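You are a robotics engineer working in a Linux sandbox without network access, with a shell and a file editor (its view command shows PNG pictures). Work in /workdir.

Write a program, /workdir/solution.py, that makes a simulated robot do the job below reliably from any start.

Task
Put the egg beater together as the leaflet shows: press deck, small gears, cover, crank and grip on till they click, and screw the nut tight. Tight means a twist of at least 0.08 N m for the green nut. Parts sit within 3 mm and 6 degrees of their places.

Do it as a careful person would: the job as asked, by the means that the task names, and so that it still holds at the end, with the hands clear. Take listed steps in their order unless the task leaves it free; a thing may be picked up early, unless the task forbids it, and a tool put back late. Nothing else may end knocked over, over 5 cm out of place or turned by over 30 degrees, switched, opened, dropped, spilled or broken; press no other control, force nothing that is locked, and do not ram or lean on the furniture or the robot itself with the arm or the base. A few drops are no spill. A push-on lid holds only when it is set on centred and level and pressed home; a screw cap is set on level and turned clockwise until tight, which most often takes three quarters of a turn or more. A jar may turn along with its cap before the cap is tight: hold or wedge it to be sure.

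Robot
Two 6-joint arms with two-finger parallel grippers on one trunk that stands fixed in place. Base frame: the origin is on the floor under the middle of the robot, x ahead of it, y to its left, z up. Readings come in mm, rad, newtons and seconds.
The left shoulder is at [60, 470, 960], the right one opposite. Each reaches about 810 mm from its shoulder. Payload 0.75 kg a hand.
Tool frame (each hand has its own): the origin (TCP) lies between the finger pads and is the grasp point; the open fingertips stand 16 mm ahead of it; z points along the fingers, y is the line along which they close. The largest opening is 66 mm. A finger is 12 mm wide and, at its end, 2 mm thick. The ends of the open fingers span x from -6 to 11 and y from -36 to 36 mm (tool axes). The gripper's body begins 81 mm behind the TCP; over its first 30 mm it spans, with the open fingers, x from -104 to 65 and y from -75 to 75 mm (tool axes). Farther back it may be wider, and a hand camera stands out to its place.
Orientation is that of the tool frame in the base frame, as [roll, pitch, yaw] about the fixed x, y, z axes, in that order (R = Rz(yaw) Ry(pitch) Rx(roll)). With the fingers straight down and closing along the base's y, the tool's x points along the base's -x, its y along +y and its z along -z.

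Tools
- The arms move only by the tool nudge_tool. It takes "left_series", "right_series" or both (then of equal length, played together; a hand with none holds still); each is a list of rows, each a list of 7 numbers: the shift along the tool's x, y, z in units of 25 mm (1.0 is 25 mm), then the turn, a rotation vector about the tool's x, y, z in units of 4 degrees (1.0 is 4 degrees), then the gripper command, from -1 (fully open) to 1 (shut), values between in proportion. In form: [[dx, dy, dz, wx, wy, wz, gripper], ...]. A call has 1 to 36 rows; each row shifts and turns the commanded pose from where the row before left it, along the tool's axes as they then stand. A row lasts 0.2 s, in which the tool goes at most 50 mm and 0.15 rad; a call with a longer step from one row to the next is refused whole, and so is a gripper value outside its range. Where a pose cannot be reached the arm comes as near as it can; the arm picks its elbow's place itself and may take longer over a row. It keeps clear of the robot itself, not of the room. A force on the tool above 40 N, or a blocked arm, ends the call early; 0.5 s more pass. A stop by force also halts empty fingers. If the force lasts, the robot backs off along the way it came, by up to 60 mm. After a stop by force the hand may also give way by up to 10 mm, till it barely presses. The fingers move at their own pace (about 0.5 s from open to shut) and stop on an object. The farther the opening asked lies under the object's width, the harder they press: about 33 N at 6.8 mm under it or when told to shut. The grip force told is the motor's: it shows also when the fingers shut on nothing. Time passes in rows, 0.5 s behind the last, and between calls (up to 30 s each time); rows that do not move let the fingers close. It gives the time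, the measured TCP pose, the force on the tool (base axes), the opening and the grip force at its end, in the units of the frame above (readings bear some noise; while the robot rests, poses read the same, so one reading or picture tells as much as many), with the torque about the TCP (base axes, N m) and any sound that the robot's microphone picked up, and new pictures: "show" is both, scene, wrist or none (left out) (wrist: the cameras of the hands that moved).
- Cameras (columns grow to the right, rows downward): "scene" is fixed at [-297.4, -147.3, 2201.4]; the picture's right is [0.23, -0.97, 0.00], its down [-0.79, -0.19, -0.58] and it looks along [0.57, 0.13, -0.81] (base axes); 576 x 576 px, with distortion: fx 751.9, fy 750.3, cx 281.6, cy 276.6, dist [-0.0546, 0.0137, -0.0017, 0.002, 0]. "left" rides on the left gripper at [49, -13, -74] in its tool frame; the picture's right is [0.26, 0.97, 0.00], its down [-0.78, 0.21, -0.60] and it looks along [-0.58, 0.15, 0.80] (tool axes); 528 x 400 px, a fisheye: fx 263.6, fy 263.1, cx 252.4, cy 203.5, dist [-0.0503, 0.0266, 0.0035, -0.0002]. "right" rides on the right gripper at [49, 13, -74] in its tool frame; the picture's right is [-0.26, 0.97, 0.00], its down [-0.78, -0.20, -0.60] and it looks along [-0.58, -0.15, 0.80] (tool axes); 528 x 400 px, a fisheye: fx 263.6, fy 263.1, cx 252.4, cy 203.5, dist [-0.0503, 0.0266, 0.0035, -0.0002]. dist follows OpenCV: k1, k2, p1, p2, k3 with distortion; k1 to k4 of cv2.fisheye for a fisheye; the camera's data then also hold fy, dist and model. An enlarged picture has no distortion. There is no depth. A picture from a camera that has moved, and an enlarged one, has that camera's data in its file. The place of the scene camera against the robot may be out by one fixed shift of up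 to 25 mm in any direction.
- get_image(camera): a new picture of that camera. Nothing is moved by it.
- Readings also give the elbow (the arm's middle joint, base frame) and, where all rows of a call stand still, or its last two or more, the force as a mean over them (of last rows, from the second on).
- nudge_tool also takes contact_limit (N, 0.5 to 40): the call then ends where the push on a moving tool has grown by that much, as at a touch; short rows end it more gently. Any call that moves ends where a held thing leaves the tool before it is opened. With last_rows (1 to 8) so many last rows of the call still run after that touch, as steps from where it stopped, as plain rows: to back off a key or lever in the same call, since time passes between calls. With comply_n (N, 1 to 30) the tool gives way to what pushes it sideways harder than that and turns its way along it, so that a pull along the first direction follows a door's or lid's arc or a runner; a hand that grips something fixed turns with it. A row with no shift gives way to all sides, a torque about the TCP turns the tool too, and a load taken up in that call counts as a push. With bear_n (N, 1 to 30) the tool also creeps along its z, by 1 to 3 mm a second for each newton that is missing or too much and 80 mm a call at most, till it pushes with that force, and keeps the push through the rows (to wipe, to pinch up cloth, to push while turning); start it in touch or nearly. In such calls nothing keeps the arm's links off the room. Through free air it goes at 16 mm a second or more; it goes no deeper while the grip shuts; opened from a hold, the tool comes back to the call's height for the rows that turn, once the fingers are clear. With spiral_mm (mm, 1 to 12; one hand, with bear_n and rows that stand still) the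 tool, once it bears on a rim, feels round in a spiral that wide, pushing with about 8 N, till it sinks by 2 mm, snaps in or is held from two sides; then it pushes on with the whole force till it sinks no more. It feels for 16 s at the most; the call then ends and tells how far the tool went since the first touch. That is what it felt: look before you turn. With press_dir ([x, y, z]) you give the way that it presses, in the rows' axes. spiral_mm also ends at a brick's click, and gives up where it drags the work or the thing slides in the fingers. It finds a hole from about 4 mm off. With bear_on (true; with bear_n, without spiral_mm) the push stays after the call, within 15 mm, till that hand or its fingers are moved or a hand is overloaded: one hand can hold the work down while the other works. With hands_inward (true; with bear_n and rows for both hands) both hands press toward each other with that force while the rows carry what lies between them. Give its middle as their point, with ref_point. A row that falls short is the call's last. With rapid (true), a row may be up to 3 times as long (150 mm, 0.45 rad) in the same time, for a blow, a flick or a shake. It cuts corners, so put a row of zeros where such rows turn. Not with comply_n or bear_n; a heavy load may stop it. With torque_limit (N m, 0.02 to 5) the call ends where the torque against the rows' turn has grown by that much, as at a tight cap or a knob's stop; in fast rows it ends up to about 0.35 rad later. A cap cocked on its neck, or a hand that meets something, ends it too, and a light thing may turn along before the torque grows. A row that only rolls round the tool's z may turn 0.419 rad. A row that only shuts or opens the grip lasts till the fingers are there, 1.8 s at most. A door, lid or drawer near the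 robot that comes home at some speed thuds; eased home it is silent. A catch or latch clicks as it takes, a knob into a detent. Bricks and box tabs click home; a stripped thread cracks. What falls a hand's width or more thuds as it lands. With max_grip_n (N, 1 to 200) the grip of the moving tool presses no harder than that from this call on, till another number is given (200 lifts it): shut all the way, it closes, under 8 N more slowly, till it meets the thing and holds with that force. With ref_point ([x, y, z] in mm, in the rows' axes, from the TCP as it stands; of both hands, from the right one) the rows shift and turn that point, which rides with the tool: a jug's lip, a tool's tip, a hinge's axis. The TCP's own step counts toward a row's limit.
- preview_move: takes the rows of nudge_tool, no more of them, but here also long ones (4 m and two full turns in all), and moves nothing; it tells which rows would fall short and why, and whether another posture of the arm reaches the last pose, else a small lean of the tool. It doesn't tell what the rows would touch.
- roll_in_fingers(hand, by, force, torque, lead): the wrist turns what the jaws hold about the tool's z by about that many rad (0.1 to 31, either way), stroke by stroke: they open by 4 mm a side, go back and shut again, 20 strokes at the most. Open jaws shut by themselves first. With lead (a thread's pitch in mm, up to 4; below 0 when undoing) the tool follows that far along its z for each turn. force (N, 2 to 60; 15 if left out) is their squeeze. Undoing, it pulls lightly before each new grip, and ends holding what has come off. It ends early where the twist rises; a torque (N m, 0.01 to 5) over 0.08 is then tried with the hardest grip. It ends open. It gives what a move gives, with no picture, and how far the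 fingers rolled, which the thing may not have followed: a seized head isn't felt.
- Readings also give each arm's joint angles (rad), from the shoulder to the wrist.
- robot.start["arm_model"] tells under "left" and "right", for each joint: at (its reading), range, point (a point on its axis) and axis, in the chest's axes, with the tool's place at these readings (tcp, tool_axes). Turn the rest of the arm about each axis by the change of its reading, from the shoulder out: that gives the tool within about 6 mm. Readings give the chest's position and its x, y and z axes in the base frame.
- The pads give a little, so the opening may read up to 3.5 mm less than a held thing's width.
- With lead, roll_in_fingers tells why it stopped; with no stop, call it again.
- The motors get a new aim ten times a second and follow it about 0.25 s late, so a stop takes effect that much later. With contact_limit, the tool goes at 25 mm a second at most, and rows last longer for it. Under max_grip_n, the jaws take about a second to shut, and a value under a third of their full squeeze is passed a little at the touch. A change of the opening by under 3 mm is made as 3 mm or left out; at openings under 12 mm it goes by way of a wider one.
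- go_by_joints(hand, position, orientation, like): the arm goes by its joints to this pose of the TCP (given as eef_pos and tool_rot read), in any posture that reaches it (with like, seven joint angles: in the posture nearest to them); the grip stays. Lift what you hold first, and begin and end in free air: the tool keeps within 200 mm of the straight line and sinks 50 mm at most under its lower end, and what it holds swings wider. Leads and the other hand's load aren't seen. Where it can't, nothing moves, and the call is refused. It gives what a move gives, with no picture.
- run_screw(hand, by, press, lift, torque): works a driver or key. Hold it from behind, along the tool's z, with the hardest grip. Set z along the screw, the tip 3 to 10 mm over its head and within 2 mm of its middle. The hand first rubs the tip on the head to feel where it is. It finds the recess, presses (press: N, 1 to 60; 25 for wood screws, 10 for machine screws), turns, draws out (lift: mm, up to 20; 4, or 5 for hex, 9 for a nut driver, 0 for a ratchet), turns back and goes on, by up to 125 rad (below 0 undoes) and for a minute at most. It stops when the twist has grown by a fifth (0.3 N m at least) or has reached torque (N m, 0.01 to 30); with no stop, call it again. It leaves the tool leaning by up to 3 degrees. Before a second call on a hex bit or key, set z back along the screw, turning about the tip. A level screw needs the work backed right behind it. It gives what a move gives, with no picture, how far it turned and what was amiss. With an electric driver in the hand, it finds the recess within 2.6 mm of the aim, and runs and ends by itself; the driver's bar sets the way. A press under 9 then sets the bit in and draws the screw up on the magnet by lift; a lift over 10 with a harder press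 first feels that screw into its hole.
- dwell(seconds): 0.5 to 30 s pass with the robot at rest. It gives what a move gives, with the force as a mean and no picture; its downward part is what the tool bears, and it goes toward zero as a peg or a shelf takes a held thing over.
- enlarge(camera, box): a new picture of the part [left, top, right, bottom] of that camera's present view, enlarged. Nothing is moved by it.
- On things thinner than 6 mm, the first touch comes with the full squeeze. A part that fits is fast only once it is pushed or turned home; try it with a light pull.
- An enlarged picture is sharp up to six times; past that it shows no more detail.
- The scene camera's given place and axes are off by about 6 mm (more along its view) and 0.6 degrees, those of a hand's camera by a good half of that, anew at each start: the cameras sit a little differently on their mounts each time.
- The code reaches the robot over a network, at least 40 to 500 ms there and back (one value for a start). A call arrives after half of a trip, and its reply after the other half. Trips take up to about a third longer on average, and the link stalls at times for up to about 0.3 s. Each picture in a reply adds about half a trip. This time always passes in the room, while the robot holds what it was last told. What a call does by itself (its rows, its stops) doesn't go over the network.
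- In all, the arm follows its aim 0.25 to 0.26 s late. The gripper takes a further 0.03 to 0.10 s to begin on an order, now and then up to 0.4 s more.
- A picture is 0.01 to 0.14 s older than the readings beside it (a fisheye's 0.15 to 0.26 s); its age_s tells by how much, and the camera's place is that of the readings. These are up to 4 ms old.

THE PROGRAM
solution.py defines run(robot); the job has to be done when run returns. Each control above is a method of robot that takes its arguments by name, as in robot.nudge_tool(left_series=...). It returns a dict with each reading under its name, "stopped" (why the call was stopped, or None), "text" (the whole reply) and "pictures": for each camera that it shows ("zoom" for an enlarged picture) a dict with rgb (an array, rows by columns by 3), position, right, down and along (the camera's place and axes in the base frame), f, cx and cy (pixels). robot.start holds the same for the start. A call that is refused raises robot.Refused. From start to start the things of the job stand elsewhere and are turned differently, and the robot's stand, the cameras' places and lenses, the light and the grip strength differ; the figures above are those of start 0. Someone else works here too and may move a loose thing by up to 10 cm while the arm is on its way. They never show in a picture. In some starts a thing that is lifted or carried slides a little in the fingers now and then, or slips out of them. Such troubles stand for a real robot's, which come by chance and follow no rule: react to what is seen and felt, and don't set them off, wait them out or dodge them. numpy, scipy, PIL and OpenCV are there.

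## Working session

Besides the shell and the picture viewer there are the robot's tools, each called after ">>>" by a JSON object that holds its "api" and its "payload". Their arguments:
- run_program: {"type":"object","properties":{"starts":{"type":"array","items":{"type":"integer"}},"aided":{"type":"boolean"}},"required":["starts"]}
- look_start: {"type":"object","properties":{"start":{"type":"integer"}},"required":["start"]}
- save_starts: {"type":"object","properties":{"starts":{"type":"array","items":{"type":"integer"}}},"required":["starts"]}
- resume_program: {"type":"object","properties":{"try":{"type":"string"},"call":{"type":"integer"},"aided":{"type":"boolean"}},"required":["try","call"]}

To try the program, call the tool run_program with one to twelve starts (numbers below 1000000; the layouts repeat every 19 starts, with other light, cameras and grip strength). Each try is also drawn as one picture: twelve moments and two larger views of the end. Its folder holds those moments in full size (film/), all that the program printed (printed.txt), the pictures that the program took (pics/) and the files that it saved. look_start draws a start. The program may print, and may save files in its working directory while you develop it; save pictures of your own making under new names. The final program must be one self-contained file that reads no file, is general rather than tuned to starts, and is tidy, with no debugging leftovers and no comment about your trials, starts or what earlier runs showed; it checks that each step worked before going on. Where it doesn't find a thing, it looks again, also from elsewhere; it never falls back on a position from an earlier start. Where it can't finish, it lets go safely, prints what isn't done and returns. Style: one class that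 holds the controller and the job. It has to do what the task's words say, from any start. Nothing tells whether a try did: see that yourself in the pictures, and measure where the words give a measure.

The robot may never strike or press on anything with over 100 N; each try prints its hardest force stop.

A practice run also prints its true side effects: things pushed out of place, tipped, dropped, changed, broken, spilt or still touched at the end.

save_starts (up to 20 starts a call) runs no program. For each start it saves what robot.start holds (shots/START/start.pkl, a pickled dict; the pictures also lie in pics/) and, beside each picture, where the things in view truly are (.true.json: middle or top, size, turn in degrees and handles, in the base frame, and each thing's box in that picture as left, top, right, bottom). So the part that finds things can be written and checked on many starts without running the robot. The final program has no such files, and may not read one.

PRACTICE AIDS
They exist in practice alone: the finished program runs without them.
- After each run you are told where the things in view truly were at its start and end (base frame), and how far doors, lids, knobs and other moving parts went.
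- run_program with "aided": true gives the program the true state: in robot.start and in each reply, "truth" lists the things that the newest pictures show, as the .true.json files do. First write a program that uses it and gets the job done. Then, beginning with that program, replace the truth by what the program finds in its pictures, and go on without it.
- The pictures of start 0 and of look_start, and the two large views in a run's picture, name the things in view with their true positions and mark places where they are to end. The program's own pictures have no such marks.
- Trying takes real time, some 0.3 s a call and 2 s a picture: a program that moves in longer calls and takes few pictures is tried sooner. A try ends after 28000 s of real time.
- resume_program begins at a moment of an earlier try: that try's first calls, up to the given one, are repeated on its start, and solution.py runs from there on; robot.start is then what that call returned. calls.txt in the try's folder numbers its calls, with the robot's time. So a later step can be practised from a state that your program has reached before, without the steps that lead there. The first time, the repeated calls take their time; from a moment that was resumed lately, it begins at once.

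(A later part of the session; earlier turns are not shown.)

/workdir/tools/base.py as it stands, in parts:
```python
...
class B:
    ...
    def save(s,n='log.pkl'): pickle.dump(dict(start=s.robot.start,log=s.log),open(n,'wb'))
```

```bash
cd /workdir; diff tools/final_v5.py solution.py | grep -c '^[<>]'; diff tools/final_v5.py solution.py | grep '^>' | cut -c1-130; python3 -c "import solution; print('imports')"; grep -nE "open\(|pickle|sys\.path|trace|self\.show|PLAN" solution.py; for r in 034 036 038; do for d in runs/${r}_start*; do echo $d $(stat -c %y $d/solution.py | cut -c12-19) $(stat -c %y $d/pics/000_scene.png 2>/dev/null| cut -c12-19) $(stat -c %y $d/film.png | cut -c12-19); done; done
```

```text
115
>     """A part at a pose, with the grasps tried on it and the site that it has been brought to.
> 
>     Its edges count only from its floor up, a height over its foot.
>     """
>                   fallen=False, site=None)
>     def is_carried(self, thing):
>         return any(arm.load is thing for arm in self.arms.values())
> 
>             near = ((low < thing.place) & (thing.place < high)).all()
>             if near and not among(thing, ignore) and not self.is_carried(thing):
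>         standing = [thing for thing in self.built + self.things if not self.is_carried(thing)]
>         roof = max(part_points(thing)[:, 2].max() for thing in standing) + 25
>     def find_beater(self, views, beater):
>         jar = beater[0]
>         kinds = [thing.kind for thing in beater]
>             moved = [Record(**vars(thing)) for thing in beater]
>                 keyed = len(kinds) > 1 and kind != "cover"
>                 spins = yaws(2 * np.pi, 0.1) if "crank" in kinds else yaws(np.pi * keyed, 0.05)
>                     for thing, found in zip(beater, moved):
>     def perch(self, thing):
>         """Take a part to have slid down its site's pin, without going home."""
>         thing.place, thing.axes = self.spot(thing.site, PARTS[thing.kind].seat + 2), upright(thing)
>         return thing
> 
>     def find_perched(self, thing, views):
>         """Find a part that has stayed on its site's pin, at any height; the share of its edges that was found."""
>         spec = PARTS[thing.kind]
>         thing.place, thing.axes = self.spot(thing.site, (spec.seat + spec.gate) / 2), upright(thing)
>         search(self.nearest(views, thing.place), [thing], [thing, *self.things], (0, 0, (spec.gate - spec.seat) / 2),
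>                yaws(SHAPES[thing.kind].period, 0.1), pivot=thing.place)
>         return self.pin_down([thing], views, 1.5, free=(1, 1, 2, 0.03, 0.03, 0.1))
> 
>             return self.find_beater(views, self.built)
>         brought = [thing for thing in self.parts if thing.site and not among(thing, self.built)]
>         try:
>             self.find_beater(views, self.built)
>         except Trouble:
>             self.find_beater(views, self.built + [self.perch(thing) for thing in brought])
>         for thing in brought:
>             thing.fallen = self.find_perched(thing, views) > 1.5 * SEEN
>             if thing.fallen:
>                 self.things.append(thing)
>         """Make sure by the fingers' opening that they hold the load, and not nothing or the pin under it."""
>         if arm.load is None:
>             return
>         thing, spec = arm.load, PARTS[arm.load.kind]
>         at_pin = thing.site is not None and thing.place[2] < TOP + spec.gate + 10
>         if self.opening(hand) < max(2, at_pin * (spec.width - 8)):
>             arm.load = None
>             if thing.site:
>                 self.perch(thing)
>             else:
>                 self.things = [other for other in self.things if other is not thing]
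>             self.relax(hand)
>             self.set_grip(hand, spec.width + 7)
>             raise Trouble(f"the {thing.kind} has slipped from the {hand} hand")
>     def landing(self, hand, place, axes, slant):
>         """As carry_pose, but with the load at a slant, and so much higher that its lowest edge is on the worktop."""
>         axes = turn(slant * self.carry_pose(hand, place, axes)[1][:, 1]) @ axes
>         lowest = part_points(part(self.arms[hand].load.kind, place, axes))[:, 2].min()
>         return self.carry_pose(hand, place + max(TOP - lowest, 0) * UP, axes)
> 
>     def put_down(self, hand, *pose, slant=0.0):
>         """Put the load down on the worktop, to rest in this pose."""
>         place, axes = self.landing(hand, *pose, slant)
>         """Stand the load on the handiest free spot of the worktop; at a slant, if it is held too much askew."""
>         for slant in np.array([0, 15, -15, 30, -30, 45, -45]) * DEG:
>             poses = [self.landing(hand, goal.place, goal.axes, slant) for goal in goals]
>             merits = [self.ease(hand, place + 3 * UP, axes, thing, 20, 16) for place, axes in poses]
>             if max(merits, default=-np.inf) > -np.inf:
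>                 goal = goals[np.argmax(merits)]
>                 return self.put_down(hand, goal.place, goal.axes, slant=slant)
>         raise Trouble(f"there is no place for the {thing.kind}")
>             done = self.send(hand, [joints - lag - self.bend(hand, now, push)])
>             if not self.has_clicked(heard):
>                 self.check_hold(hand)
>             if not done:
>     def has_clicked(self, since):
>         return any("snap" in sound for sound in self.sounds[since:])
> 
>         load = self.arms[hand].load
>         load.site, spec = site, PARTS[load.kind]
>             if self.has_clicked(heard) if spec.clicks else left < 2.5:
imports
runs/034_start106 06:43:14 00:00:00 00:00:00
runs/034_start107 06:43:14 00:00:00 00:00:00
runs/034_start108 06:43:29 00:00:00 00:00:00
runs/034_start109 06:43:14 00:00:00 00:00:00
runs/034_start110 06:43:14 00:00:00 00:00:00
runs/034_start111 06:43:29 00:00:00 00:00:00
runs/036_start112 07:37:33 00:00:00 00:00:00
runs/036_start113 07:37:45 00:00:00 00:00:00
runs/036_start114 07:37:34 00:00:00 00:00:00
runs/036_start115 07:37:43 00:00:00 00:00:00
runs/036_start116 07:37:34 00:00:00 00:00:00
runs/036_start117 07:37:34 00:00:00 00:00:00
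runs/038_start10 09:07:25 00:00:00 00:00:00
runs/038_start3 09:07:25 00:00:00 00:00:00
```

```bash
cd /workdir; stat -c '%y %n' runs/038_start{3,10}/log.txt runs/038_start{3,10}/kept.pkl runs/036_start11*/printed.txt runs/036_start11* runs/034_start1* 2>/dev/null | cut -c12-19,36-; pgrep -af "dry.py|bench" 
```

```text
09:48:48 runs/038_start3/log.txt
09:54:19 runs/038_start10/log.txt
09:48:48 runs/038_start3/kept.pkl
09:54:19 runs/038_start10/kept.pkl
08:16:47 runs/036_start112/printed.txt
08:11:35 runs/036_start113/printed.txt
08:16:18 runs/036_start114/printed.txt
08:21:15 runs/036_start115/printed.txt
08:12:00 runs/036_start116/printed.txt
08:19:04 runs/036_start117/printed.txt
08:17:20 runs/036_start112
08:12:07 runs/036_start113
08:16:51 runs/036_start114
08:22:10 runs/036_start115
08:12:31 runs/036_start116
08:19:36 runs/036_start117
07:26:33 runs/034_start106
07:23:56 runs/034_start107
07:33:20 runs/034_start108
07:31:50 runs/034_start109
07:28:09 runs/034_start110
07:27:58 runs/034_start111
```

>>> {"api": "run_program", "payload": {"starts": [118,119,120,121,122,123]}}

```text
start 118: the program ran to its end; ended at 1630 s after 962 calls; force stops 0; side effects: none; picture: runs/039_start118/film.png
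truly, at the start (base frame, mm): beating jar middle [464.0, 71.0, 946.0], turned -171.0 degrees; beater whisk middle [367.0, 300.0, 968.0], turned -100.0 degrees; beater whisk middle [353.0, 225.0, 968.0], turned -100.0 degrees; drive gear middle [398.0, -223.0, 923.0], turned 55.0 degrees; gear deck middle [504.0, 236.0, 936.0], turned -84.0 degrees; small gear middle [322.0, 169.0, 909.0], turned -150.0 degrees; small gear middle [507.0, -159.0, 909.0], turned 91.0 degrees; gear cover middle [410.0, -105.0, 916.0], turned 1.0 degrees; crank arm middle [338.0, 76.0, 913.0], turned 86.0 degrees; crank grip middle [312.0, -192.0, 910.0], turned 148.0 degrees; green nut middle [553.0, -204.0, 908.0], turned 81.0 degrees; whisk rack middle [360.0, 262.0, 914.0], turned -100.0 degrees; oven mode dial middle [269.0, 20.0, 796.0], turned to 0.0 degrees (shut 0.0, open 270.0); oven temperature dial middle [269.0, -320.0, 796.0], turned to 0.0 degrees (shut 0.0, open 260.0); leaflet middle [542.0, 524.0, 1033.0], turned -22.0 degrees
truly, at the end (base frame, mm): beating jar middle [454.0, 76.0, 946.0], turned -179.0 degrees; beater whisk middle [424.0, 75.0, 963.0], turned -129.0 degrees; beater whisk middle [484.0, 76.0, 963.0], turned -107.0 degrees; drive gear middle [454.0, 76.0, 1021.0], turned 53.0 degrees; gear deck middle [454.0, 76.0, 1020.0], turned -180.0 degrees; small gear middle [484.0, 76.0, 1007.0], turned 163.0 degrees; small gear middle [424.0, 75.0, 1007.0], turned 74.0 degrees; gear cover middle [454.0, 76.0, 1015.0], turned 4.0 degrees; crank arm middle [450.0, 53.0, 1046.0], turned -99.0 degrees; crank grip middle [446.0, 24.0, 1056.0], turned -116.0 degrees; green nut middle [454.0, 76.0, 1053.0], turned 99.0 degrees; whisk rack middle [361.0,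 265.0, 914.0], turned -101.0 degrees; oven temperature dial middle [269.0, -320.0, 796.0], turned to 0.0 degrees (shut 0.0, open 260.0); leaflet middle [542.0, 524.0, 1033.0], turned -22.0 degrees
truly, parts that move: oven mode dial turns from 0 (shut) to 270 (open) degrees: 0 at the start, 0 to 0 on the way, 0 at the end; oven temperature dial turns from 0 (shut) to 260 (open) degrees: 0 at the start, 0 to 0 on the way, 0 at the end; back left burner knob turns from 0 (shut) to 180 (open) degrees: 0 at the start, 0 to 0 on the way, 0 at the end; front left burner knob turns from 0 (shut) to 180 (open) degrees: 0 at the start, 0 to 0 on the way, 0 at the end
The twist on the nut has risen by 0.36 N m.
The egg beater is together and its nut is tight.

start 119: the program ran to its end; ended at 1357 s after 916 calls; force stops 0; side effects: none; picture: runs/039_start119/film.png
truly, at the start (base frame, mm): beating jar middle [468.0, 81.0, 946.0], turned -163.0 degrees; beater whisk middle [296.0, 358.0, 968.0], turned -69.0 degrees; beater whisk middle [323.0, 287.0, 968.0], turned -69.0 degrees; drive gear middle [371.0, -268.0, 923.0], turned 130.0 degrees; gear deck middle [447.0, 277.0, 936.0], turned -97.0 degrees; small gear middle [472.0, -199.0, 909.0], turned 43.0 degrees; small gear middle [384.0, -206.0, 909.0], turned 44.0 degrees; gear cover middle [442.0, -105.0, 916.0], turned -111.0 degrees; crank arm middle [329.0, -52.0, 913.0], turned -114.0 degrees; crank grip middle [293.0, -178.0, 910.0], turned 149.0 degrees; green nut middle [301.0, 165.0, 908.0], turned -176.0 degrees; whisk rack middle [309.0, 322.0, 914.0], turned -69.0 degrees; leaflet middle [494.0, 575.0, 1033.0], turned -22.0 degrees; oven mode dial middle [219.0,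 70.0, 796.0], turned to 0.0 degrees (shut 0.0, open 270.0); oven temperature dial middle [219.0, -270.0, 796.0], turned to 0.0 degrees (shut 0.0, open 260.0); front left burner cap middle [675.0, 240.0, 924.0], turned -90.0 degrees
truly, at the end (base frame, mm): beating jar middle [458.0, 83.0, 946.0], turned -168.0 degrees; beater whisk middle [488.0, 89.0, 963.0], turned -94.0 degrees; beater whisk middle [429.0, 77.0, 963.0], turned -98.0 degrees; drive gear middle [458.0, 83.0, 1021.0], turned 151.0 degrees; gear deck middle [458.0, 83.0, 1020.0], turned -169.0 degrees; small gear middle [429.0, 77.0, 1007.0], turned 67.0 degrees; small gear middle [488.0, 89.0, 1007.0], turned 32.0 degrees; gear cover middle [458.0, 83.0, 1015.0], turned -117.0 degrees; crank arm middle [456.0, 60.0, 1046.0], turned -96.0 degrees; crank grip middle [452.0, 31.0, 1056.0], turned -111.0 degrees; green nut middle [458.0, 83.0, 1053.0], turned -151.0 degrees; whisk rack middle [310.0, 326.0, 914.0], turned -70.0 degrees; oven temperature dial middle [219.0, -270.0, 796.0], turned to 0.0 degrees (shut 0.0, open 260.0); leaflet middle [494.0, 575.0, 1033.0], turned -22.0 degrees; back left burner knob middle [598.0, -492.0, 917.0], turned to 0.0 degrees (shut 0.0, open 180.0)
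truly, parts that move: oven mode dial turns from 0 (shut) to 270 (open) degrees: 0 at the start, 0 to 0 on the way, 0 at the end; oven temperature dial turns from 0 (shut) to 260 (open) degrees: 0 at the start, 0 to 0 on the way, 0 at the end; back left burner knob turns from 0 (shut) to 180 (open) degrees: 0 at the start, 0 to 0 on the way, 0 at the end; front left burner knob turns from 0 (shut) to 180 (open) degrees: 0 at the start, 0 to 0 on the way, 0 at the end
The twist on the nut has risen by 0.38 N m.
The egg beater is together and its nut is tight.

start 120: the program ran to its end; ended at 1494 s after 946 calls; force stops 0; side effects: none; picture: runs/039_start120/film.png
truly, at the start (base frame, mm): beating jar middle [433.0, -22.0, 946.0], turned -80.0 degrees; beater whisk middle [293.0, 206.0, 968.0], turned -101.0 degrees; beater whisk middle [279.0, 131.0, 968.0], turned -101.0 degrees; drive gear middle [312.0, -49.0, 923.0], turned 161.0 degrees; gear deck middle [418.0, 185.0, 936.0], turned 93.0 degrees; small gear middle [485.0, -215.0, 909.0], turned 35.0 degrees; small gear middle [398.0, -418.0, 909.0], turned -161.0 degrees; gear cover middle [375.0, -197.0, 916.0], turned 68.0 degrees; crank arm middle [280.0, 57.0, 913.0], turned 2.0 degrees; crank grip middle [274.0, -181.0, 910.0], turned -177.0 degrees; green nut middle [359.0, -313.0, 908.0], turned 57.0 degrees; whisk rack middle [286.0, 169.0, 914.0], turned -101.0 degrees; oven mode dial middle [219.0, -30.0, 796.0], turned to 0.0 degrees (shut 0.0, open 270.0); oven temperature dial middle [219.0, -370.0, 796.0], turned to 0.0 degrees (shut 0.0, open 260.0); front middle burner cap middle [675.0, -150.0, 924.0], turned -90.0 degrees; front middle burner crown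 middle [675.0, -150.0, 915.0], turned -90.0 degrees
truly, at the end (base frame, mm): beating jar middle [431.0, -31.0, 946.0], turned -90.0 degrees; beater whisk middle [431.0, -1.0, 963.0], turned -107.0 degrees; beater whisk middle [430.0, -61.0, 963.0], turned -129.0 degrees; drive gear middle [431.0, -31.0, 1021.0], turned 130.0 degrees; gear deck middle [431.0, -31.0, 1020.0], turned 88.0 degrees; small gear middle [430.0, -61.0, 1007.0], turned 56.0 degrees; small gear middle [432.0, -1.0, 1007.0], turned -154.0 degrees; gear cover middle [431.0, -31.0, 1015.0], turned 79.0 degrees; crank arm middle [435.0, -8.0, 1046.0], turned 80.0 degrees; crank grip middle [440.0, 21.0, 1056.0], turned 98.0 degrees; green nut middle [431.0, -31.0, 1053.0], turned 56.0 degrees; whisk rack middle [286.0, 169.0, 914.0], turned -101.0 degrees; leaflet middle [491.0, 476.0, 1033.0], turned -23.0 degrees; oven temperature dial middle [219.0, -370.0, 796.0], turned to 0.0 degrees (shut 0.0, open 260.0)
truly, parts that move: oven mode dial turns from 0 (shut) to 270 (open) degrees: 0 at the start, 0 to 0 on the way, 0 at the end; oven temperature dial turns from 0 (shut) to 260 (open) degrees: 0 at the start, 0 to 0 on the way, 0 at the end; back left burner knob turns from 0 (shut) to 180 (open) degrees: 0 at the start, 0 to 0 on the way, 0 at the end; front left burner knob turns from 0 (shut) to 180 (open) degrees: 0 at the start, 0 to 0 on the way, 0 at the end; oven door turns from 0 (shut) to 88 (open) degrees: -0 at the start, -0 to -0 on the way, -0 at the end
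The twist on the nut has risen by 0.38 N m.
The egg beater is together and its nut is tight.

start 121: the program ran to its end; ended at 1390 s after 973 calls; force stops 0; side effects: none; picture: runs/039_start121/film.png
truly, at the start (base frame, mm): beating jar middle [441.0, 91.0, 946.0], turned -173.0 degrees; beater whisk middle [313.0, 312.0, 968.0], turned -90.0 degrees; beater whisk middle [313.0, 236.0, 968.0], turned -90.0 degrees; drive gear middle [341.0, -50.0, 923.0], turned 3.0 degrees; gear deck middle [436.0, 247.0, 936.0], turned -91.0 degrees; small gear middle [400.0, -267.0, 909.0], turned 136.0 degrees; small gear middle [459.0, -249.0, 909.0], turned 158.0 degrees; gear cover middle [455.0, -103.0, 916.0], turned -48.0 degrees; crank arm middle [305.0, 153.0, 913.0], turned 80.0 degrees; crank grip middle [336.0, -326.0, 910.0], turned -56.0 degrees; green nut middle [312.0, -162.0, 908.0], turned 136.0 degrees; whisk rack middle [313.0, 274.0, 914.0], turned -90.0 degrees; back left burner knob middle [598.0, -542.0, 917.0], turned to 0.0 degrees (shut 0.0, open 180.0); leaflet middle [480.0, 525.0, 1033.0], turned -23.0 degrees; oven mode dial middle [219.0, 20.0, 796.0], turned to 0.0 degrees (shut 0.0, open 270.0); oven temperature dial middle [219.0, -320.0, 796.0], turned to 0.0 degrees (shut 0.0, open 260.0)
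truly, at the end (base frame, mm): beating jar middle [438.0, 93.0, 946.0], turned -176.0 degrees; beater whisk middle [468.0, 95.0, 963.0], turned -103.0 degrees; beater whisk middle [408.0, 91.0, 963.0], turned -101.0 degrees; drive gear middle [438.0, 93.0, 1021.0], turned 21.0 degrees; gear deck middle [438.0, 93.0, 1020.0], turned -176.0 degrees; small gear middle [408.0, 91.0, 1007.0], turned 151.0 degrees; small gear middle [468.0, 95.0, 1007.0], turned -135.0 degrees; gear cover middle [438.0, 93.0, 1015.0], turned -31.0 degrees; crank arm middle [438.0, 70.0, 1046.0], turned -89.0 degrees; crank grip middle [439.0, 41.0, 1056.0], turned -114.0 degrees; green nut middle [438.0, 93.0, 1053.0], turned 162.0 degrees; whisk rack middle [315.0, 279.0, 914.0], turned -89.0 degrees; leaflet middle [480.0, 525.0, 1033.0], turned -23.0 degrees; oven temperature dial middle [219.0, -320.0, 796.0], turned to 0.0 degrees (shut 0.0, open 260.0); back left burner knob middle [598.0, -542.0, 917.0], turned to 0.0 degrees (shut 0.0, open 180.0)
truly, parts that move: back left burner knob turns from 0 (shut) to 180 (open) degrees: 0 at the start, 0 to 0 on the way, 0 at the end; oven mode dial turns from 0 (shut) to 270 (open) degrees: 0 at the start, 0 to 0 on the way, 0 at the end; oven temperature dial turns from 0 (shut) to 260 (open) degrees: 0 at the start, 0 to 0 on the way, 0 at the end; front left burner knob turns from 0 (shut) to 180 (open) degrees: 0 at the start, 0 to 0 on the way, 0 at the end; oven door turns from 0 (shut) to 88 (open) degrees: -0 at the start, -0 to -0 on the way, -0 at the end
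The twist on the nut has risen by 0.29 N m.
The egg beater is together and its nut is tight.

start 122: the program ran to its end; ended at 1419 s after 920 calls; force stops 0; side effects: none; picture: runs/039_start122/film.png
truly, at the start (base frame, mm): beating jar middle [399.0, 4.0, 946.0], turned -85.0 degrees; beater whisk middle [300.0, 258.0, 968.0], turned -90.0 degrees; beater whisk middle [300.0, 182.0, 968.0], turned -90.0 degrees; drive gear middle [283.0, 100.0, 923.0], turned 6.0 degrees; gear deck middle [417.0, 214.0, 936.0], turned -91.0 degrees; small gear middle [289.0, -361.0, 909.0], turned -179.0 degrees; small gear middle [262.0, -177.0, 909.0], turned -30.0 degrees; gear cover middle [453.0, -385.0, 916.0], turned -157.0 degrees; crank arm middle [334.0, -143.0, 913.0], turned -20.0 degrees; crank grip middle [435.0, -210.0, 910.0], turned -33.0 degrees; green nut middle [317.0, -283.0, 908.0], turned 25.0 degrees; whisk rack middle [300.0, 220.0, 914.0], turned -90.0 degrees; oven mode dial middle [219.0, -30.0, 796.0], turned to 0.0 degrees (shut 0.0, open 270.0); oven temperature dial middle [219.0, -370.0, 796.0], turned to 0.0 degrees (shut 0.0, open 260.0); front middle burner cap middle [675.0, -150.0, 924.0], turned -90.0 degrees; front middle burner crown middle [675.0, -150.0, 915.0], turned -90.0 degrees
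truly, at the end (base frame, mm): beating jar middle [389.0, 5.0, 946.0], turned -96.0 degrees; beater whisk middle [386.0, -25.0, 963.0], turned -119.0 degrees; beater whisk middle [391.0, 35.0, 963.0], turned -103.0 degrees; drive gear middle [389.0, 5.0, 1021.0], turned -15.0 degrees; gear deck middle [389.0, 5.0, 1020.0], turned -94.0 degrees; gear cover middle [389.0, 5.0, 1015.0], turned -137.0 degrees; crank arm middle [385.0, -18.0, 1046.0], turned -100.0 degrees; crank grip middle [380.0, -46.0, 1056.0], turned -124.0 degrees; green nut middle [389.0, 5.0, 1053.0], turned 34.0 degrees; whisk rack middle [300.0, 219.0, 914.0], turned -90.0 degrees; leaflet middle [498.0, 474.0, 1033.0], turned -23.0 degrees; oven temperature dial middle [219.0, -370.0, 796.0], turned to 0.0 degrees (shut 0.0, open 260.0)
truly, parts that move: oven mode dial turns from 0 (shut) to 270 (open) degrees: 0 at the start, 0 to 0 on the way, 0 at the end; oven temperature dial turns from 0 (shut) to 260 (open) degrees: 0 at the start, 0 to 0 on the way, 0 at the end; back left burner knob turns from 0 (shut) to 180 (open) degrees: 0 at the start, 0 to 0 on the way, 0 at the end; front left burner knob turns from 0 (shut) to 180 (open) degrees: 0 at the start, 0 to 0 on the way, 0 at the end
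The twist on the nut has risen by 0.32 N m.
The egg beater is together and its nut is tight.

start 123: the program ran to its end; ended at 1331 s after 929 calls; force stops 0; side effects: none; picture: runs/039_start123/film.png
truly, at the start (base frame, mm): beating jar middle [415.0, -58.0, 946.0], turned 100.0 degrees; beater whisk middle [306.0, 262.0, 968.0], turned -100.0 degrees; beater whisk middle [293.0, 187.0, 968.0], turned -100.0 degrees; drive gear middle [262.0, -230.0, 923.0], turned 89.0 degrees; gear deck middle [446.0, 209.0, 936.0], turned -20.0 degrees; small gear middle [454.0, -422.0, 909.0], turned -131.0 degrees; small gear middle [290.0, -122.0, 909.0], turned 76.0 degrees; gear cover middle [377.0, -231.0, 916.0], turned 89.0 degrees; crank arm middle [316.0, 70.0, 913.0], turned 166.0 degrees; crank grip middle [413.0, -320.0, 910.0], turned -7.0 degrees; green nut middle [481.0, -205.0, 908.0], turned -171.0 degrees; whisk rack middle [300.0, 225.0, 914.0], turned -100.0 degrees; oven mode dial middle [219.0, -30.0, 796.0], turned to 0.0 degrees (shut 0.0, open 270.0); oven temperature dial middle [219.0, -370.0, 796.0], turned to 0.0 degrees (shut 0.0, open 260.0); leaflet middle [490.0, 473.0, 1033.0], turned -20.0 degrees
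truly, at the end (base frame, mm): beating jar middle [414.0, -72.0, 946.0], turned 90.0 degrees; beater whisk middle [414.0, -42.0, 963.0], turned -131.0 degrees; beater whisk middle [414.0, -102.0, 963.0], turned -129.0 degrees; gear deck middle [414.0, -72.0, 1020.0], turned -91.0 degrees; small gear middle [414.0, -102.0, 1007.0], turned -94.0 degrees; gear cover middle [414.0, -72.0, 1015.0], turned 80.0 degrees; crank arm middle [410.0, -49.0, 1046.0], turned 100.0 degrees; crank grip middle [405.0, -20.0, 1056.0], turned -158.0 degrees; green nut middle [414.0, -72.0, 1053.0], turned 164.0 degrees; whisk rack middle [300.0, 226.0, 914.0], turned -101.0 degrees; leaflet middle [490.0, 473.0, 1033.0], turned -20.0 degrees; oven temperature dial middle [219.0, -370.0, 796.0], turned to 0.0 degrees (shut 0.0, open 260.0)
truly, parts that move: oven mode dial turns from 0 (shut) to 270 (open) degrees: 0 at the start, 0 to 0 on the way, 0 at the end; oven temperature dial turns from 0 (shut) to 260 (open) degrees: 0 at the start, 0 to 0 on the way, 0 at the end; back left burner knob turns from 0 (shut) to 180 (open) degrees: 0 at the start, 0 to 0 on the way, 0 at the end; front left burner knob turns from 0 (shut) to 180 (open) degrees: 0 at the start, 0 to 0 on the way, 0 at the end; oven door turns from 0 (shut) to 88 (open) degrees: -0 at the start, -0 to -0 on the way, -0 at the end
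The twist on the nut has risen by 0.21 N m.
The egg beater is together and its nut is tight.
```

```bash
cd /workdir; cmp solution.py tools/final_v6.py && echo "solution = v6"; for n in 118 119 120 121 122 123; do echo "== $n"; cat runs/039_start$n/printed.txt; done; ls runs/039_start118/film; stat -c '%y %n' runs/039_start1*/printed.txt | cut -c12-19,36-; rm -rf /tmp/src_v6; cp -r src /tmp/src_v6
```

```text
solution = v6
== 118
The twist on the nut has risen by 0.36 N m.
The egg beater is together and its nut is tight.
== 119
The twist on the nut has risen by 0.38 N m.
The egg beater is together and its nut is tight.
== 120
The twist on the nut has risen by 0.38 N m.
The egg beater is together and its nut is tight.
== 121
The twist on the nut has risen by 0.29 N m.
The egg beater is together and its nut is tight.
== 122
The twist on the nut has risen by 0.32 N m.
The egg beater is together and its nut is tight.
== 123
The twist on the nut has risen by 0.21 N m.
The egg beater is together and its nut is tight.
00_0s.png
01_33s.png
02_113s.png
03_157s.png
04_229s.png
05_374s.png
06_533s.png
07_826s.png
08_969s.png
09_1136s.png
10_1397s.png
11_1630s.png
12:28:39 runs/039_start118/printed.txt
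12:23:49 runs/039_start119/printed.txt
12:26:45 runs/039_start120/printed.txt
12:24:45 runs/039_start121/printed.txt
12:25:50 runs/039_start122/printed.txt
12:23:30 runs/039_start123/printed.txt
```

View /workdir/runs/039_start122/film.png

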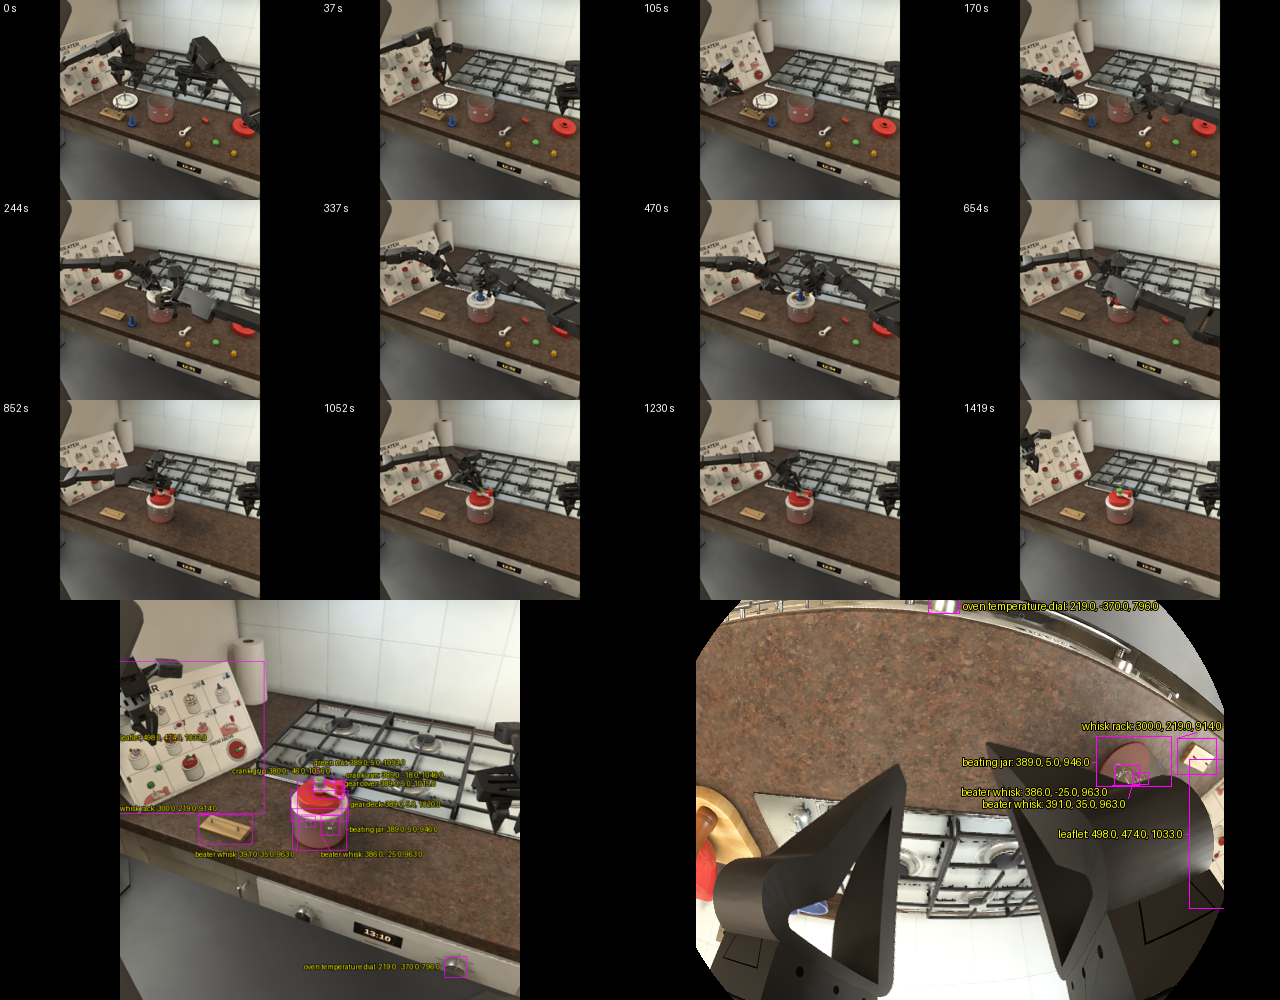

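>>> {"api": "run_program", "payload": {"starts": [124,125,126,127,128,129]}}

```text
start 124: the program ran to its end; ended at 1502 s after 938 calls; force stops 0; side effects: none; picture: runs/040_start124/film.png
truly, at the start (base frame, mm): beating jar middle [468.0, 71.0, 946.0], turned -80.0 degrees; beater whisk middle [339.0, 292.0, 968.0], turned -79.0 degrees; beater whisk middle [353.0, 218.0, 968.0], turned -79.0 degrees; drive gear middle [438.0, -52.0, 923.0], turned 36.0 degrees; gear deck middle [490.0, 241.0, 936.0], turned -80.0 degrees; small gear middle [513.0, -82.0, 909.0], turned -128.0 degrees; small gear middle [356.0, 20.0, 909.0], turned -135.0 degrees; gear cover middle [492.0, -177.0, 916.0], turned 162.0 degrees; crank arm middle [340.0, 116.0, 913.0], turned 40.0 degrees; crank grip middle [374.0, -184.0, 910.0], turned -167.0 degrees; green nut middle [377.0, -307.0, 908.0], turned -141.0 degrees; whisk rack middle [346.0, 255.0, 914.0], turned -79.0 degrees; oven mode dial middle [269.0, 20.0, 796.0], turned to 0.0 degrees (shut 0.0, open 270.0); oven temperature dial middle [269.0, -320.0, 796.0], turned to 0.0 degrees (shut 0.0, open 260.0); leaflet middle [542.0, 524.0, 1033.0], turned -22.0 degrees
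truly, at the end (base frame, mm): beating jar middle [460.0, 73.0, 946.0], turned -83.0 degrees; beater whisk middle [464.0, 44.0, 963.0], turned -102.0 degrees; beater whisk middle [457.0, 103.0, 963.0], turned -85.0 degrees; drive gear middle [460.0, 73.0, 1021.0], turned 32.0 degrees; gear deck middle [460.0, 73.0, 1020.0], turned -83.0 degrees; small gear middle [464.0, 44.0, 1007.0], turned -121.0 degrees; small gear middle [457.0, 103.0, 1007.0], turned -149.0 degrees; gear cover middle [460.0, 73.0, 1015.0], turned 158.0 degrees; crank arm middle [462.0, 50.0, 1046.0], turned -85.0 degrees; crank grip middle [465.0, 21.0, 1056.0], turned -108.0 degrees; green nut middle [460.0, 73.0, 1053.0], turned -169.0 degrees; whisk rack middle [346.0, 253.0, 914.0], turned -80.0 degrees; oven temperature dial middle [269.0, -320.0, 796.0], turned to 0.0 degrees (shut 0.0, open 260.0); leaflet middle [542.0, 524.0, 1033.0], turned -22.0 degrees
truly, parts that move: oven mode dial turns from 0 (shut) to 270 (open) degrees: 0 at the start, 0 to 0 on the way, 0 at the end; oven temperature dial turns from 0 (shut) to 260 (open) degrees: 0 at the start, 0 to 0 on the way, 0 at the end; back left burner knob turns from 0 (shut) to 180 (open) degrees: 0 at the start, 0 to 0 on the way, 0 at the end; front left burner knob turns from 0 (shut) to 180 (open) degrees: 0 at the start, 0 to 0 on the way, 0 at the end
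The twist on the nut has risen by 0.39 N m.
The egg beater is together and its nut is tight.

start 125: the program ran to its end; ended at 1346 s after 991 calls; force stops 0; side effects: none; picture: runs/040_start125/film.png
truly, at the start (base frame, mm): beating jar middle [444.0, 26.0, 946.0], turned -102.0 degrees; beater whisk middle [313.0, 260.0, 968.0], turned -85.0 degrees; beater whisk middle [320.0, 185.0, 968.0], turned -85.0 degrees; drive gear middle [391.0, -122.0, 923.0], turned 71.0 degrees; gear deck middle [437.0, 218.0, 936.0], turned -90.0 degrees; small gear middle [488.0, -156.0, 909.0], turned -99.0 degrees; small gear middle [506.0, -269.0, 909.0], turned -67.0 degrees; gear cover middle [371.0, -334.0, 916.0], turned 9.0 degrees; crank arm middle [325.0, -72.0, 913.0], turned 99.0 degrees; crank grip middle [282.0, 8.0, 910.0], turned -84.0 degrees; green nut middle [502.0, -368.0, 908.0], turned -60.0 degrees; whisk rack middle [317.0, 222.0, 914.0], turned -85.0 degrees; oven mode dial middle [219.0, -30.0, 796.0], turned to 0.0 degrees (shut 0.0, open 270.0); oven temperature dial middle [219.0, -370.0, 796.0], turned to 0.0 degrees (shut 0.0, open 260.0); front middle burner cap middle [675.0, -150.0, 924.0], turned -90.0 degrees; front middle burner crown middle [675.0, -150.0, 915.0], turned -90.0 degrees
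truly, at the end (base frame, mm): beating jar middle [441.0, 33.0, 946.0], turned -105.0 degrees; beater whisk middle [434.0, 4.0, 963.0], turned -98.0 degrees; beater whisk middle [449.0, 62.0, 963.0], turned -88.0 degrees; drive gear middle [441.0, 33.0, 1021.0], turned 65.0 degrees; gear deck middle [441.0, 33.0, 1020.0], turned -103.0 degrees; small gear middle [434.0, 4.0, 1007.0], turned -90.0 degrees; small gear middle [449.0, 62.0, 1007.0], turned -96.0 degrees; gear cover middle [441.0, 33.0, 1015.0], turned 47.0 degrees; crank arm middle [435.0, 11.0, 1046.0], turned -105.0 degrees; crank grip middle [427.0, -17.0, 1056.0], turned 100.0 degrees; green nut middle [441.0, 33.0, 1053.0], turned -15.0 degrees; whisk rack middle [318.0, 223.0, 914.0], turned -85.0 degrees; leaflet middle [492.0, 474.0, 1033.0], turned -22.0 degrees; oven temperature dial middle [219.0, -370.0, 796.0], turned to 0.0 degrees (shut 0.0, open 260.0)
truly, parts that move: oven mode dial turns from 0 (shut) to 270 (open) degrees: 0 at the start, 0 to 0 on the way, 0 at the end; oven temperature dial turns from 0 (shut) to 260 (open) degrees: 0 at the start, 0 to 0 on the way, 0 at the end; back left burner knob turns from 0 (shut) to 180 (open) degrees: 0 at the start, 0 to 0 on the way, 0 at the end; front left burner knob turns from 0 (shut) to 180 (open) degrees: 0 at the start, 0 to 0 on the way, 0 at the end
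The twist on the nut has risen by 0.32 N m.
The egg beater is together and its nut is tight.

start 126: the program ran to its end; ended at 1198 s after 893 calls; force stops 0; side effects: none; picture: runs/040_start126/film.png
truly, at the start (base frame, mm): beating jar middle [386.0, -7.0, 946.0], turned -116.0 degrees; beater whisk middle [275.0, 255.0, 968.0], turned -87.0 degrees; beater whisk middle [279.0, 179.0, 968.0], turned -87.0 degrees; drive gear middle [273.0, -316.0, 923.0], turned 58.0 degrees; gear deck middle [424.0, 194.0, 936.0], turned 6.0 degrees; small gear middle [310.0, -198.0, 909.0], turned 113.0 degrees; small gear middle [390.0, -277.0, 909.0], turned 13.0 degrees; gear cover middle [461.0, -180.0, 916.0], turned 84.0 degrees; crank arm middle [239.0, -60.0, 913.0], turned 111.0 degrees; crank grip middle [510.0, -353.0, 910.0], turned -20.0 degrees; green nut middle [397.0, -337.0, 908.0], turned 3.0 degrees; whisk rack middle [277.0, 217.0, 914.0], turned -87.0 degrees; oven mode dial middle [219.0, -30.0, 796.0], turned to 0.0 degrees (shut 0.0, open 270.0); oven temperature dial middle [219.0, -370.0, 796.0], turned to 0.0 degrees (shut 0.0, open 260.0)
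truly, at the end (base frame, mm): beating jar middle [385.0, -15.0, 946.0], turned -123.0 degrees; beater whisk middle [369.0, -41.0, 963.0], turned -116.0 degrees; beater whisk middle [402.0, 10.0, 963.0], turned -98.0 degrees; gear deck middle [385.0, -15.0, 1020.0], turned 57.0 degrees; small gear middle [369.0, -41.0, 1007.0], turned 34.0 degrees; gear cover middle [385.0, -15.0, 1015.0], turned 76.0 degrees; crank arm middle [379.0, 7.0, 1046.0], turned 105.0 degrees; crank grip middle [371.0, 35.0, 1056.0], turned -150.0 degrees; green nut middle [385.0, -15.0, 1053.0], turned 19.0 degrees; whisk rack middle [278.0, 219.0, 914.0], turned -88.0 degrees; leaflet middle [492.0, 474.0, 1033.0], turned -22.0 degrees; oven temperature dial middle [219.0, -370.0, 796.0], turned to 0.0 degrees (shut 0.0, open 260.0)
truly, parts that move: oven mode dial turns from 0 (shut) to 270 (open) degrees: 0 at the start, 0 to 0 on the way, 0 at the end; oven temperature dial turns from 0 (shut) to 260 (open) degrees: 0 at the start, 0 to 0 on the way, 0 at the end; back left burner knob turns from 0 (shut) to 180 (open) degrees: 0 at the start, 0 to 0 on the way, 0 at the end; front left burner knob turns from 0 (shut) to 180 (open) degrees: 0 at the start, 0 to 0 on the way, 0 at the end; oven door turns from 0 (shut) to 88 (open) degrees: -0 at the start, -0 to -0 on the way, -0 at the end
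The twist on the nut has risen by 0.36 N m.
The egg beater is together and its nut is tight.

start 127: the program ran to its end; ended at 1418 s after 1047 calls; force stops 0; side effects: none; picture: runs/040_start127/film.png
truly, at the start (base frame, mm): beating jar middle [447.0, 19.0, 946.0], turned -79.0 degrees; beater whisk middle [318.0, 264.0, 968.0], turned -96.0 degrees; beater whisk middle [309.0, 189.0, 968.0], turned -96.0 degrees; drive gear middle [364.0, -335.0, 923.0], turned -167.0 degrees; gear deck middle [456.0, 200.0, 936.0], turned 116.0 degrees; small gear middle [283.0, 4.0, 909.0], turned -152.0 degrees; small gear middle [416.0, -363.0, 909.0], turned -157.0 degrees; gear cover middle [444.0, -203.0, 916.0], turned 172.0 degrees; crank arm middle [339.0, 20.0, 913.0], turned 91.0 degrees; crank grip middle [324.0, -172.0, 910.0], turned -68.0 degrees; green nut middle [428.0, -96.0, 908.0], turned -48.0 degrees; whisk rack middle [313.0, 227.0, 914.0], turned -96.0 degrees; oven mode dial middle [219.0, -30.0, 796.0], turned to 0.0 degrees (shut 0.0, open 270.0); oven temperature dial middle [219.0, -370.0, 796.0], turned to 0.0 degrees (shut 0.0, open 260.0)
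truly, at the end (base frame, mm): beating jar middle [435.0, 21.0, 946.0], turned -92.0 degrees; beater whisk middle [434.0, -9.0, 963.0], turned -122.0 degrees; beater whisk middle [435.0, 51.0, 963.0], turned -108.0 degrees; gear deck middle [435.0, 21.0, 1020.0], turned 90.0 degrees; small gear middle [435.0, 51.0, 1007.0], turned -155.0 degrees; small gear middle [434.0, -9.0, 1007.0], turned -132.0 degrees; gear cover middle [435.0, 21.0, 1015.0], turned -171.0 degrees; crank arm middle [431.0, -2.0, 1046.0], turned -99.0 degrees; crank grip middle [426.0, -31.0, 1056.0], turned -125.0 degrees; green nut middle [435.0, 21.0, 1053.0], turned -54.0 degrees; whisk rack middle [314.0, 227.0, 914.0], turned -96.0 degrees; leaflet middle [492.0, 474.0, 1033.0], turned -22.0 degrees; oven temperature dial middle [219.0, -370.0, 796.0], turned to 0.0 degrees (shut 0.0, open 260.0)
truly, parts that move: oven mode dial turns from 0 (shut) to 270 (open) degrees: 0 at the start, 0 to 0 on the way, 0 at the end; oven temperature dial turns from 0 (shut) to 260 (open) degrees: 0 at the start, 0 to 0 on the way, 0 at the end; back left burner knob turns from 0 (shut) to 180 (open) degrees: 0 at the start, 0 to 0 on the way, 0 at the end; front left burner knob turns from 0 (shut) to 180 (open) degrees: 0 at the start, 0 to 0 on the way, 0 at the end
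the deck is not where it was; looking again
The twist on the nut has risen by 0.40 N m.
The egg beater is together and its nut is tight.

start 128: the program ran to its end; ended at 1418 s after 913 calls; force stops 0; side effects: none; picture: runs/040_start128/film.png
truly, at the start (base frame, mm): beating jar middle [425.0, -8.0, 946.0], turned -71.0 degrees; beater whisk middle [277.0, 198.0, 968.0], turned -84.0 degrees; beater whisk middle [286.0, 122.0, 968.0], turned -84.0 degrees; drive gear middle [305.0, -334.0, 923.0], turned -131.0 degrees; gear deck middle [425.0, 194.0, 936.0], turned 129.0 degrees; small gear middle [287.0, -169.0, 909.0], turned -61.0 degrees; small gear middle [282.0, -95.0, 909.0], turned -143.0 degrees; gear cover middle [408.0, -184.0, 916.0], turned 59.0 degrees; crank arm middle [283.0, 50.0, 913.0], turned -23.0 degrees; crank grip middle [426.0, -292.0, 910.0], turned -37.0 degrees; green nut middle [517.0, -131.0, 908.0], turned -179.0 degrees; whisk rack middle [281.0, 160.0, 914.0], turned -84.0 degrees; oven mode dial middle [219.0, -30.0, 796.0], turned to 0.0 degrees (shut 0.0, open 270.0); oven temperature dial middle [219.0, -370.0, 796.0], turned to 0.0 degrees (shut 0.0, open 260.0)
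truly, at the end (base frame, mm): beating jar middle [425.0, -20.0, 946.0], turned -84.0 degrees; beater whisk middle [428.0, -50.0, 963.0], turned -98.0 degrees; beater whisk middle [422.0, 10.0, 963.0], turned -123.0 degrees; gear deck middle [425.0, -20.0, 1020.0], turned 96.0 degrees; gear cover middle [425.0, -20.0, 1015.0], turned 66.0 degrees; crank arm middle [433.0, 2.0, 1046.0], turned 69.0 degrees; crank grip middle [444.0, 29.0, 1056.0], turned -157.0 degrees; green nut middle [425.0, -20.0, 1053.0], turned 178.0 degrees; whisk rack middle [282.0, 161.0, 914.0], turned -83.0 degrees; leaflet middle [492.0, 474.0, 1033.0], turned -22.0 degrees; oven temperature dial middle [219.0, -370.0, 796.0], turned to 0.0 degrees (shut 0.0, open 260.0)
truly, parts that move: oven mode dial turns from 0 (shut) to 270 (open) degrees: 0 at the start, 0 to 0 on the way, 0 at the end; oven temperature dial turns from 0 (shut) to 260 (open) degrees: 0 at the start, 0 to 0 on the way, 0 at the end; back left burner knob turns from 0 (shut) to 180 (open) degrees: 0 at the start, 0 to 0 on the way, 0 at the end; front left burner knob turns from 0 (shut) to 180 (open) degrees: 0 at the start, 0 to 0 on the way, 0 at the end
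The twist on the nut has risen by 0.34 N m.
The egg beater is together and its nut is tight.

start 129: the program ran to its end; ended at 1489 s after 1012 calls; force stops 0; side effects: none; picture: runs/040_start129/film.png
truly, at the start (base frame, mm): beating jar middle [520.0, 54.0, 946.0], turned 97.0 degrees; beater whisk middle [363.0, 307.0, 968.0], turned -105.0 degrees; beater whisk middle [343.0, 233.0, 968.0], turned -105.0 degrees; drive gear middle [407.0, 51.0, 923.0], turned 25.0 degrees; gear deck middle [500.0, 241.0, 936.0], turned -92.0 degrees; small gear middle [445.0, -262.0, 909.0], turned -165.0 degrees; small gear middle [489.0, -204.0, 909.0], turned -53.0 degrees; gear cover middle [382.0, -113.0, 916.0], turned 178.0 degrees; crank arm middle [389.0, 140.0, 913.0], turned -108.0 degrees; crank grip middle [565.0, -270.0, 910.0], turned -11.0 degrees; green nut middle [393.0, -265.0, 908.0], turned -40.0 degrees; whisk rack middle [353.0, 270.0, 914.0], turned -105.0 degrees; oven mode dial middle [269.0, 20.0, 796.0], turned to 0.0 degrees (shut 0.0, open 270.0); oven temperature dial middle [269.0, -320.0, 796.0], turned to 0.0 degrees (shut 0.0, open 260.0)
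truly, at the end (base frame, mm): beating jar middle [515.0, 58.0, 946.0], turned 96.0 degrees; beater whisk middle [518.0, 28.0, 963.0], turned -118.0 degrees; beater whisk middle [511.0, 87.0, 963.0], turned -108.0 degrees; drive gear middle [515.0, 57.0, 1021.0], turned 47.0 degrees; gear deck middle [515.0, 58.0, 1020.0], turned -82.0 degrees; small gear middle [518.0, 28.0, 1007.0], turned -114.0 degrees; small gear middle [511.0, 87.0, 1007.0], turned -14.0 degrees; gear cover middle [515.0, 58.0, 1015.0], turned -163.0 degrees; crank arm middle [517.0, 34.0, 1046.0], turned -86.0 degrees; crank grip middle [518.0, 5.0, 1056.0], turned -113.0 degrees; green nut middle [515.0, 58.0, 1053.0], turned -31.0 degrees; whisk rack middle [353.0, 271.0, 914.0], turned -105.0 degrees; oven temperature dial middle [269.0, -320.0, 796.0], turned to 0.0 degrees (shut 0.0, open 260.0); leaflet middle [542.0, 524.0, 1033.0], turned -22.0 degrees
truly, parts that move: oven mode dial turns from 0 (shut) to 270 (open) degrees: 0 at the start, 0 to 0 on the way, 0 at the end; oven temperature dial turns from 0 (shut) to 260 (open) degrees: 0 at the start, 0 to 0 on the way, 0 at the end; back left burner knob turns from 0 (shut) to 180 (open) degrees: 0 at the start, 0 to 0 on the way, 0 at the end; front left burner knob turns from 0 (shut) to 180 (open) degrees: 0 at the start, 0 to 0 on the way, 0 at the end
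The twist on the nut has risen by 0.33 N m.
The egg beater is together and its nut is tight.
```

```bash
cd /workdir; cmp solution.py tools/final_v6.py && cmp solution.py runs/040_start129/solution.py && cmp solution.py runs/039_start118/solution.py && echo "same file as tried"
head -3 runs/040_start127/calls.txt | cut -c1-250
for d in runs/039_start* runs/040_start*; do echo "$d thud:$(grep -ci thud $d/calls.txt) snap:$(grep -ci snap $d/calls.txt) stopped:$(grep -ci stopped $d/calls.txt) again:$(grep -c again $d/printed.txt)"; done
grep -nE "^class |^def run|^import|^from" solution.py; grep -nE "print\(" solution.py | cut -c1-150; grep -niE "open\(|pickle|truth|start [0-9]|trial|debug|TODO" solution.py; ls runs/040_start128/pics | grep -v json | tr '\n' ' ' | cut -c1-1800
python3 - <<'E'
import glob
from PIL import Image, ImageDraw
ds=sorted(glob.glob('/workdir/runs/039_start*')+glob.glob('/workdir/runs/040_start*'))
M=Image.new('RGB',(1296,840))
for i,d in enumerate(ds):
    im=Image.open(sorted(glob.glob(d+'/film/*.png'))[-1]).convert('RGB'); w,h=im.size
    im=im.crop((0,int(.1*h),w,int(.96*h))).resize((324,280)); ImageDraw.Draw(im).text((4,4),d[-3:],fill=(255,255,0)); M.paste(im,(324*(i%4),280*(i//4)))
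M.save('/tmp/ends.png')
E
```

```text
same file as tried
1 0.8 s go_by_joints
2 1.6 s go_by_joints
3 4.4 s nudge_tool
runs/039_start118 thud:0 snap:0 stopped:0 again:0
runs/039_start119 thud:0 snap:0 stopped:0 again:0
runs/039_start120 thud:0 snap:0 stopped:0 again:0
runs/039_start121 thud:0 snap:0 stopped:0 again:0
runs/039_start122 thud:0 snap:0 stopped:0 again:0
runs/039_start123 thud:0 snap:0 stopped:0 again:0
runs/040_start124 thud:0 snap:0 stopped:0 again:0
runs/040_start125 thud:0 snap:0 stopped:0 again:0
runs/040_start126 thud:0 snap:0 stopped:0 again:0
runs/040_start127 thud:0 snap:0 stopped:0 again:1
runs/040_start128 thud:0 snap:0 stopped:0 again:0
runs/040_start129 thud:0 snap:0 stopped:0 again:0
6:from contextlib import suppress
7:from types import SimpleNamespace as Record
9:import cv2
10:import numpy as np
11:from scipy.spatial import cKDTree
12:from scipy.spatial.transform import Rotation
180:class Trouble(Exception):
615:class EggBeater:
1972:def run(robot):
1802:                    print(f"The twist on the nut has risen by {rises.max():.2f} N m.")
1908:                print(f"{trouble}; looking again")
1930:                print(f"{trouble}; looking again")
1958:                print(f"While clearing up, {trouble}.")
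1964:            print("The egg beater is together and its nut is tight.")
1967:            print(f"Given up: {trouble}. Not put on: {', '.join(missing) or 'nothing'}. The nut is not tight.")
000_left.png 000_right.png 000_scene.png 008_left.png 012_left.png 016_left.png 019_left.png 023_left.png 027_left.png 030_left.png 034_left.png 039_right.png 043_right.png 046_right.png 050_right.png 054_right.png 058_right.png 061_right.png 068_zoom.png 083_zoom.png 084_zoom.png 088_zoom.png 089_zoom.png 107_zoom.png 108_zoom.png 115_zoom.png 130_zoom.png 131_zoom.png 136_zoom.png 137_zoom.png 158_zoom.png 159_zoom.png 164_zoom.png 187_zoom.png 188_zoom.png 190_zoom.png 191_zoom.png 218_zoom.png 219_zoom.png 224_zoom.png 239_zoom.png 240_zoom.png 245_zoom.png 246_zoom.png 278_zoom.png 279_zoom.png 284_zoom.png 306_zoom.png 307_zoom.png 318_zoom.png 319_zoom.png 343_zoom.png 344_zoom.png 350_zoom.png 363_zoom.png 364_zoom.png 368_zoom.png 369_zoom.png 388_zoom.png 389_zoom.png 394_zoom.png 411_zoom.png 412_zoom.png 416_zoom.png 417_zoom.png 441_zoom.png 442_zoom.png 448_zoom.png 462_zoom.png 463_zoom.png 466_zoom.png 467_zoom.png 494_zoom.png 495_zoom.png 500_zoom.png 515_zoom.png 516_zoom.png 519_zoom.png 520_zoom.png 536_zoom.png 537_zoom.png 541_zoom.png 555_zoom.png 556_zoom.png 560_zoom.png 561_zoom.png 575_zoom.png 576_zoom.png 581_zoom.png 583_zoom.png 604_zoom.png 629_zoom.png 652_zoom.png 671_zoom.png 694_zoom.png 718_zoom.png 740_zoom.png 762_zoom.png 780_zoom.png 803_zoom.png 822_zoom.png 841_zoom.png 861_zoom.png 882_zoom.png 900_zoom.png 923_zoom.png 941_zoom.png 961_zoom.png 
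```

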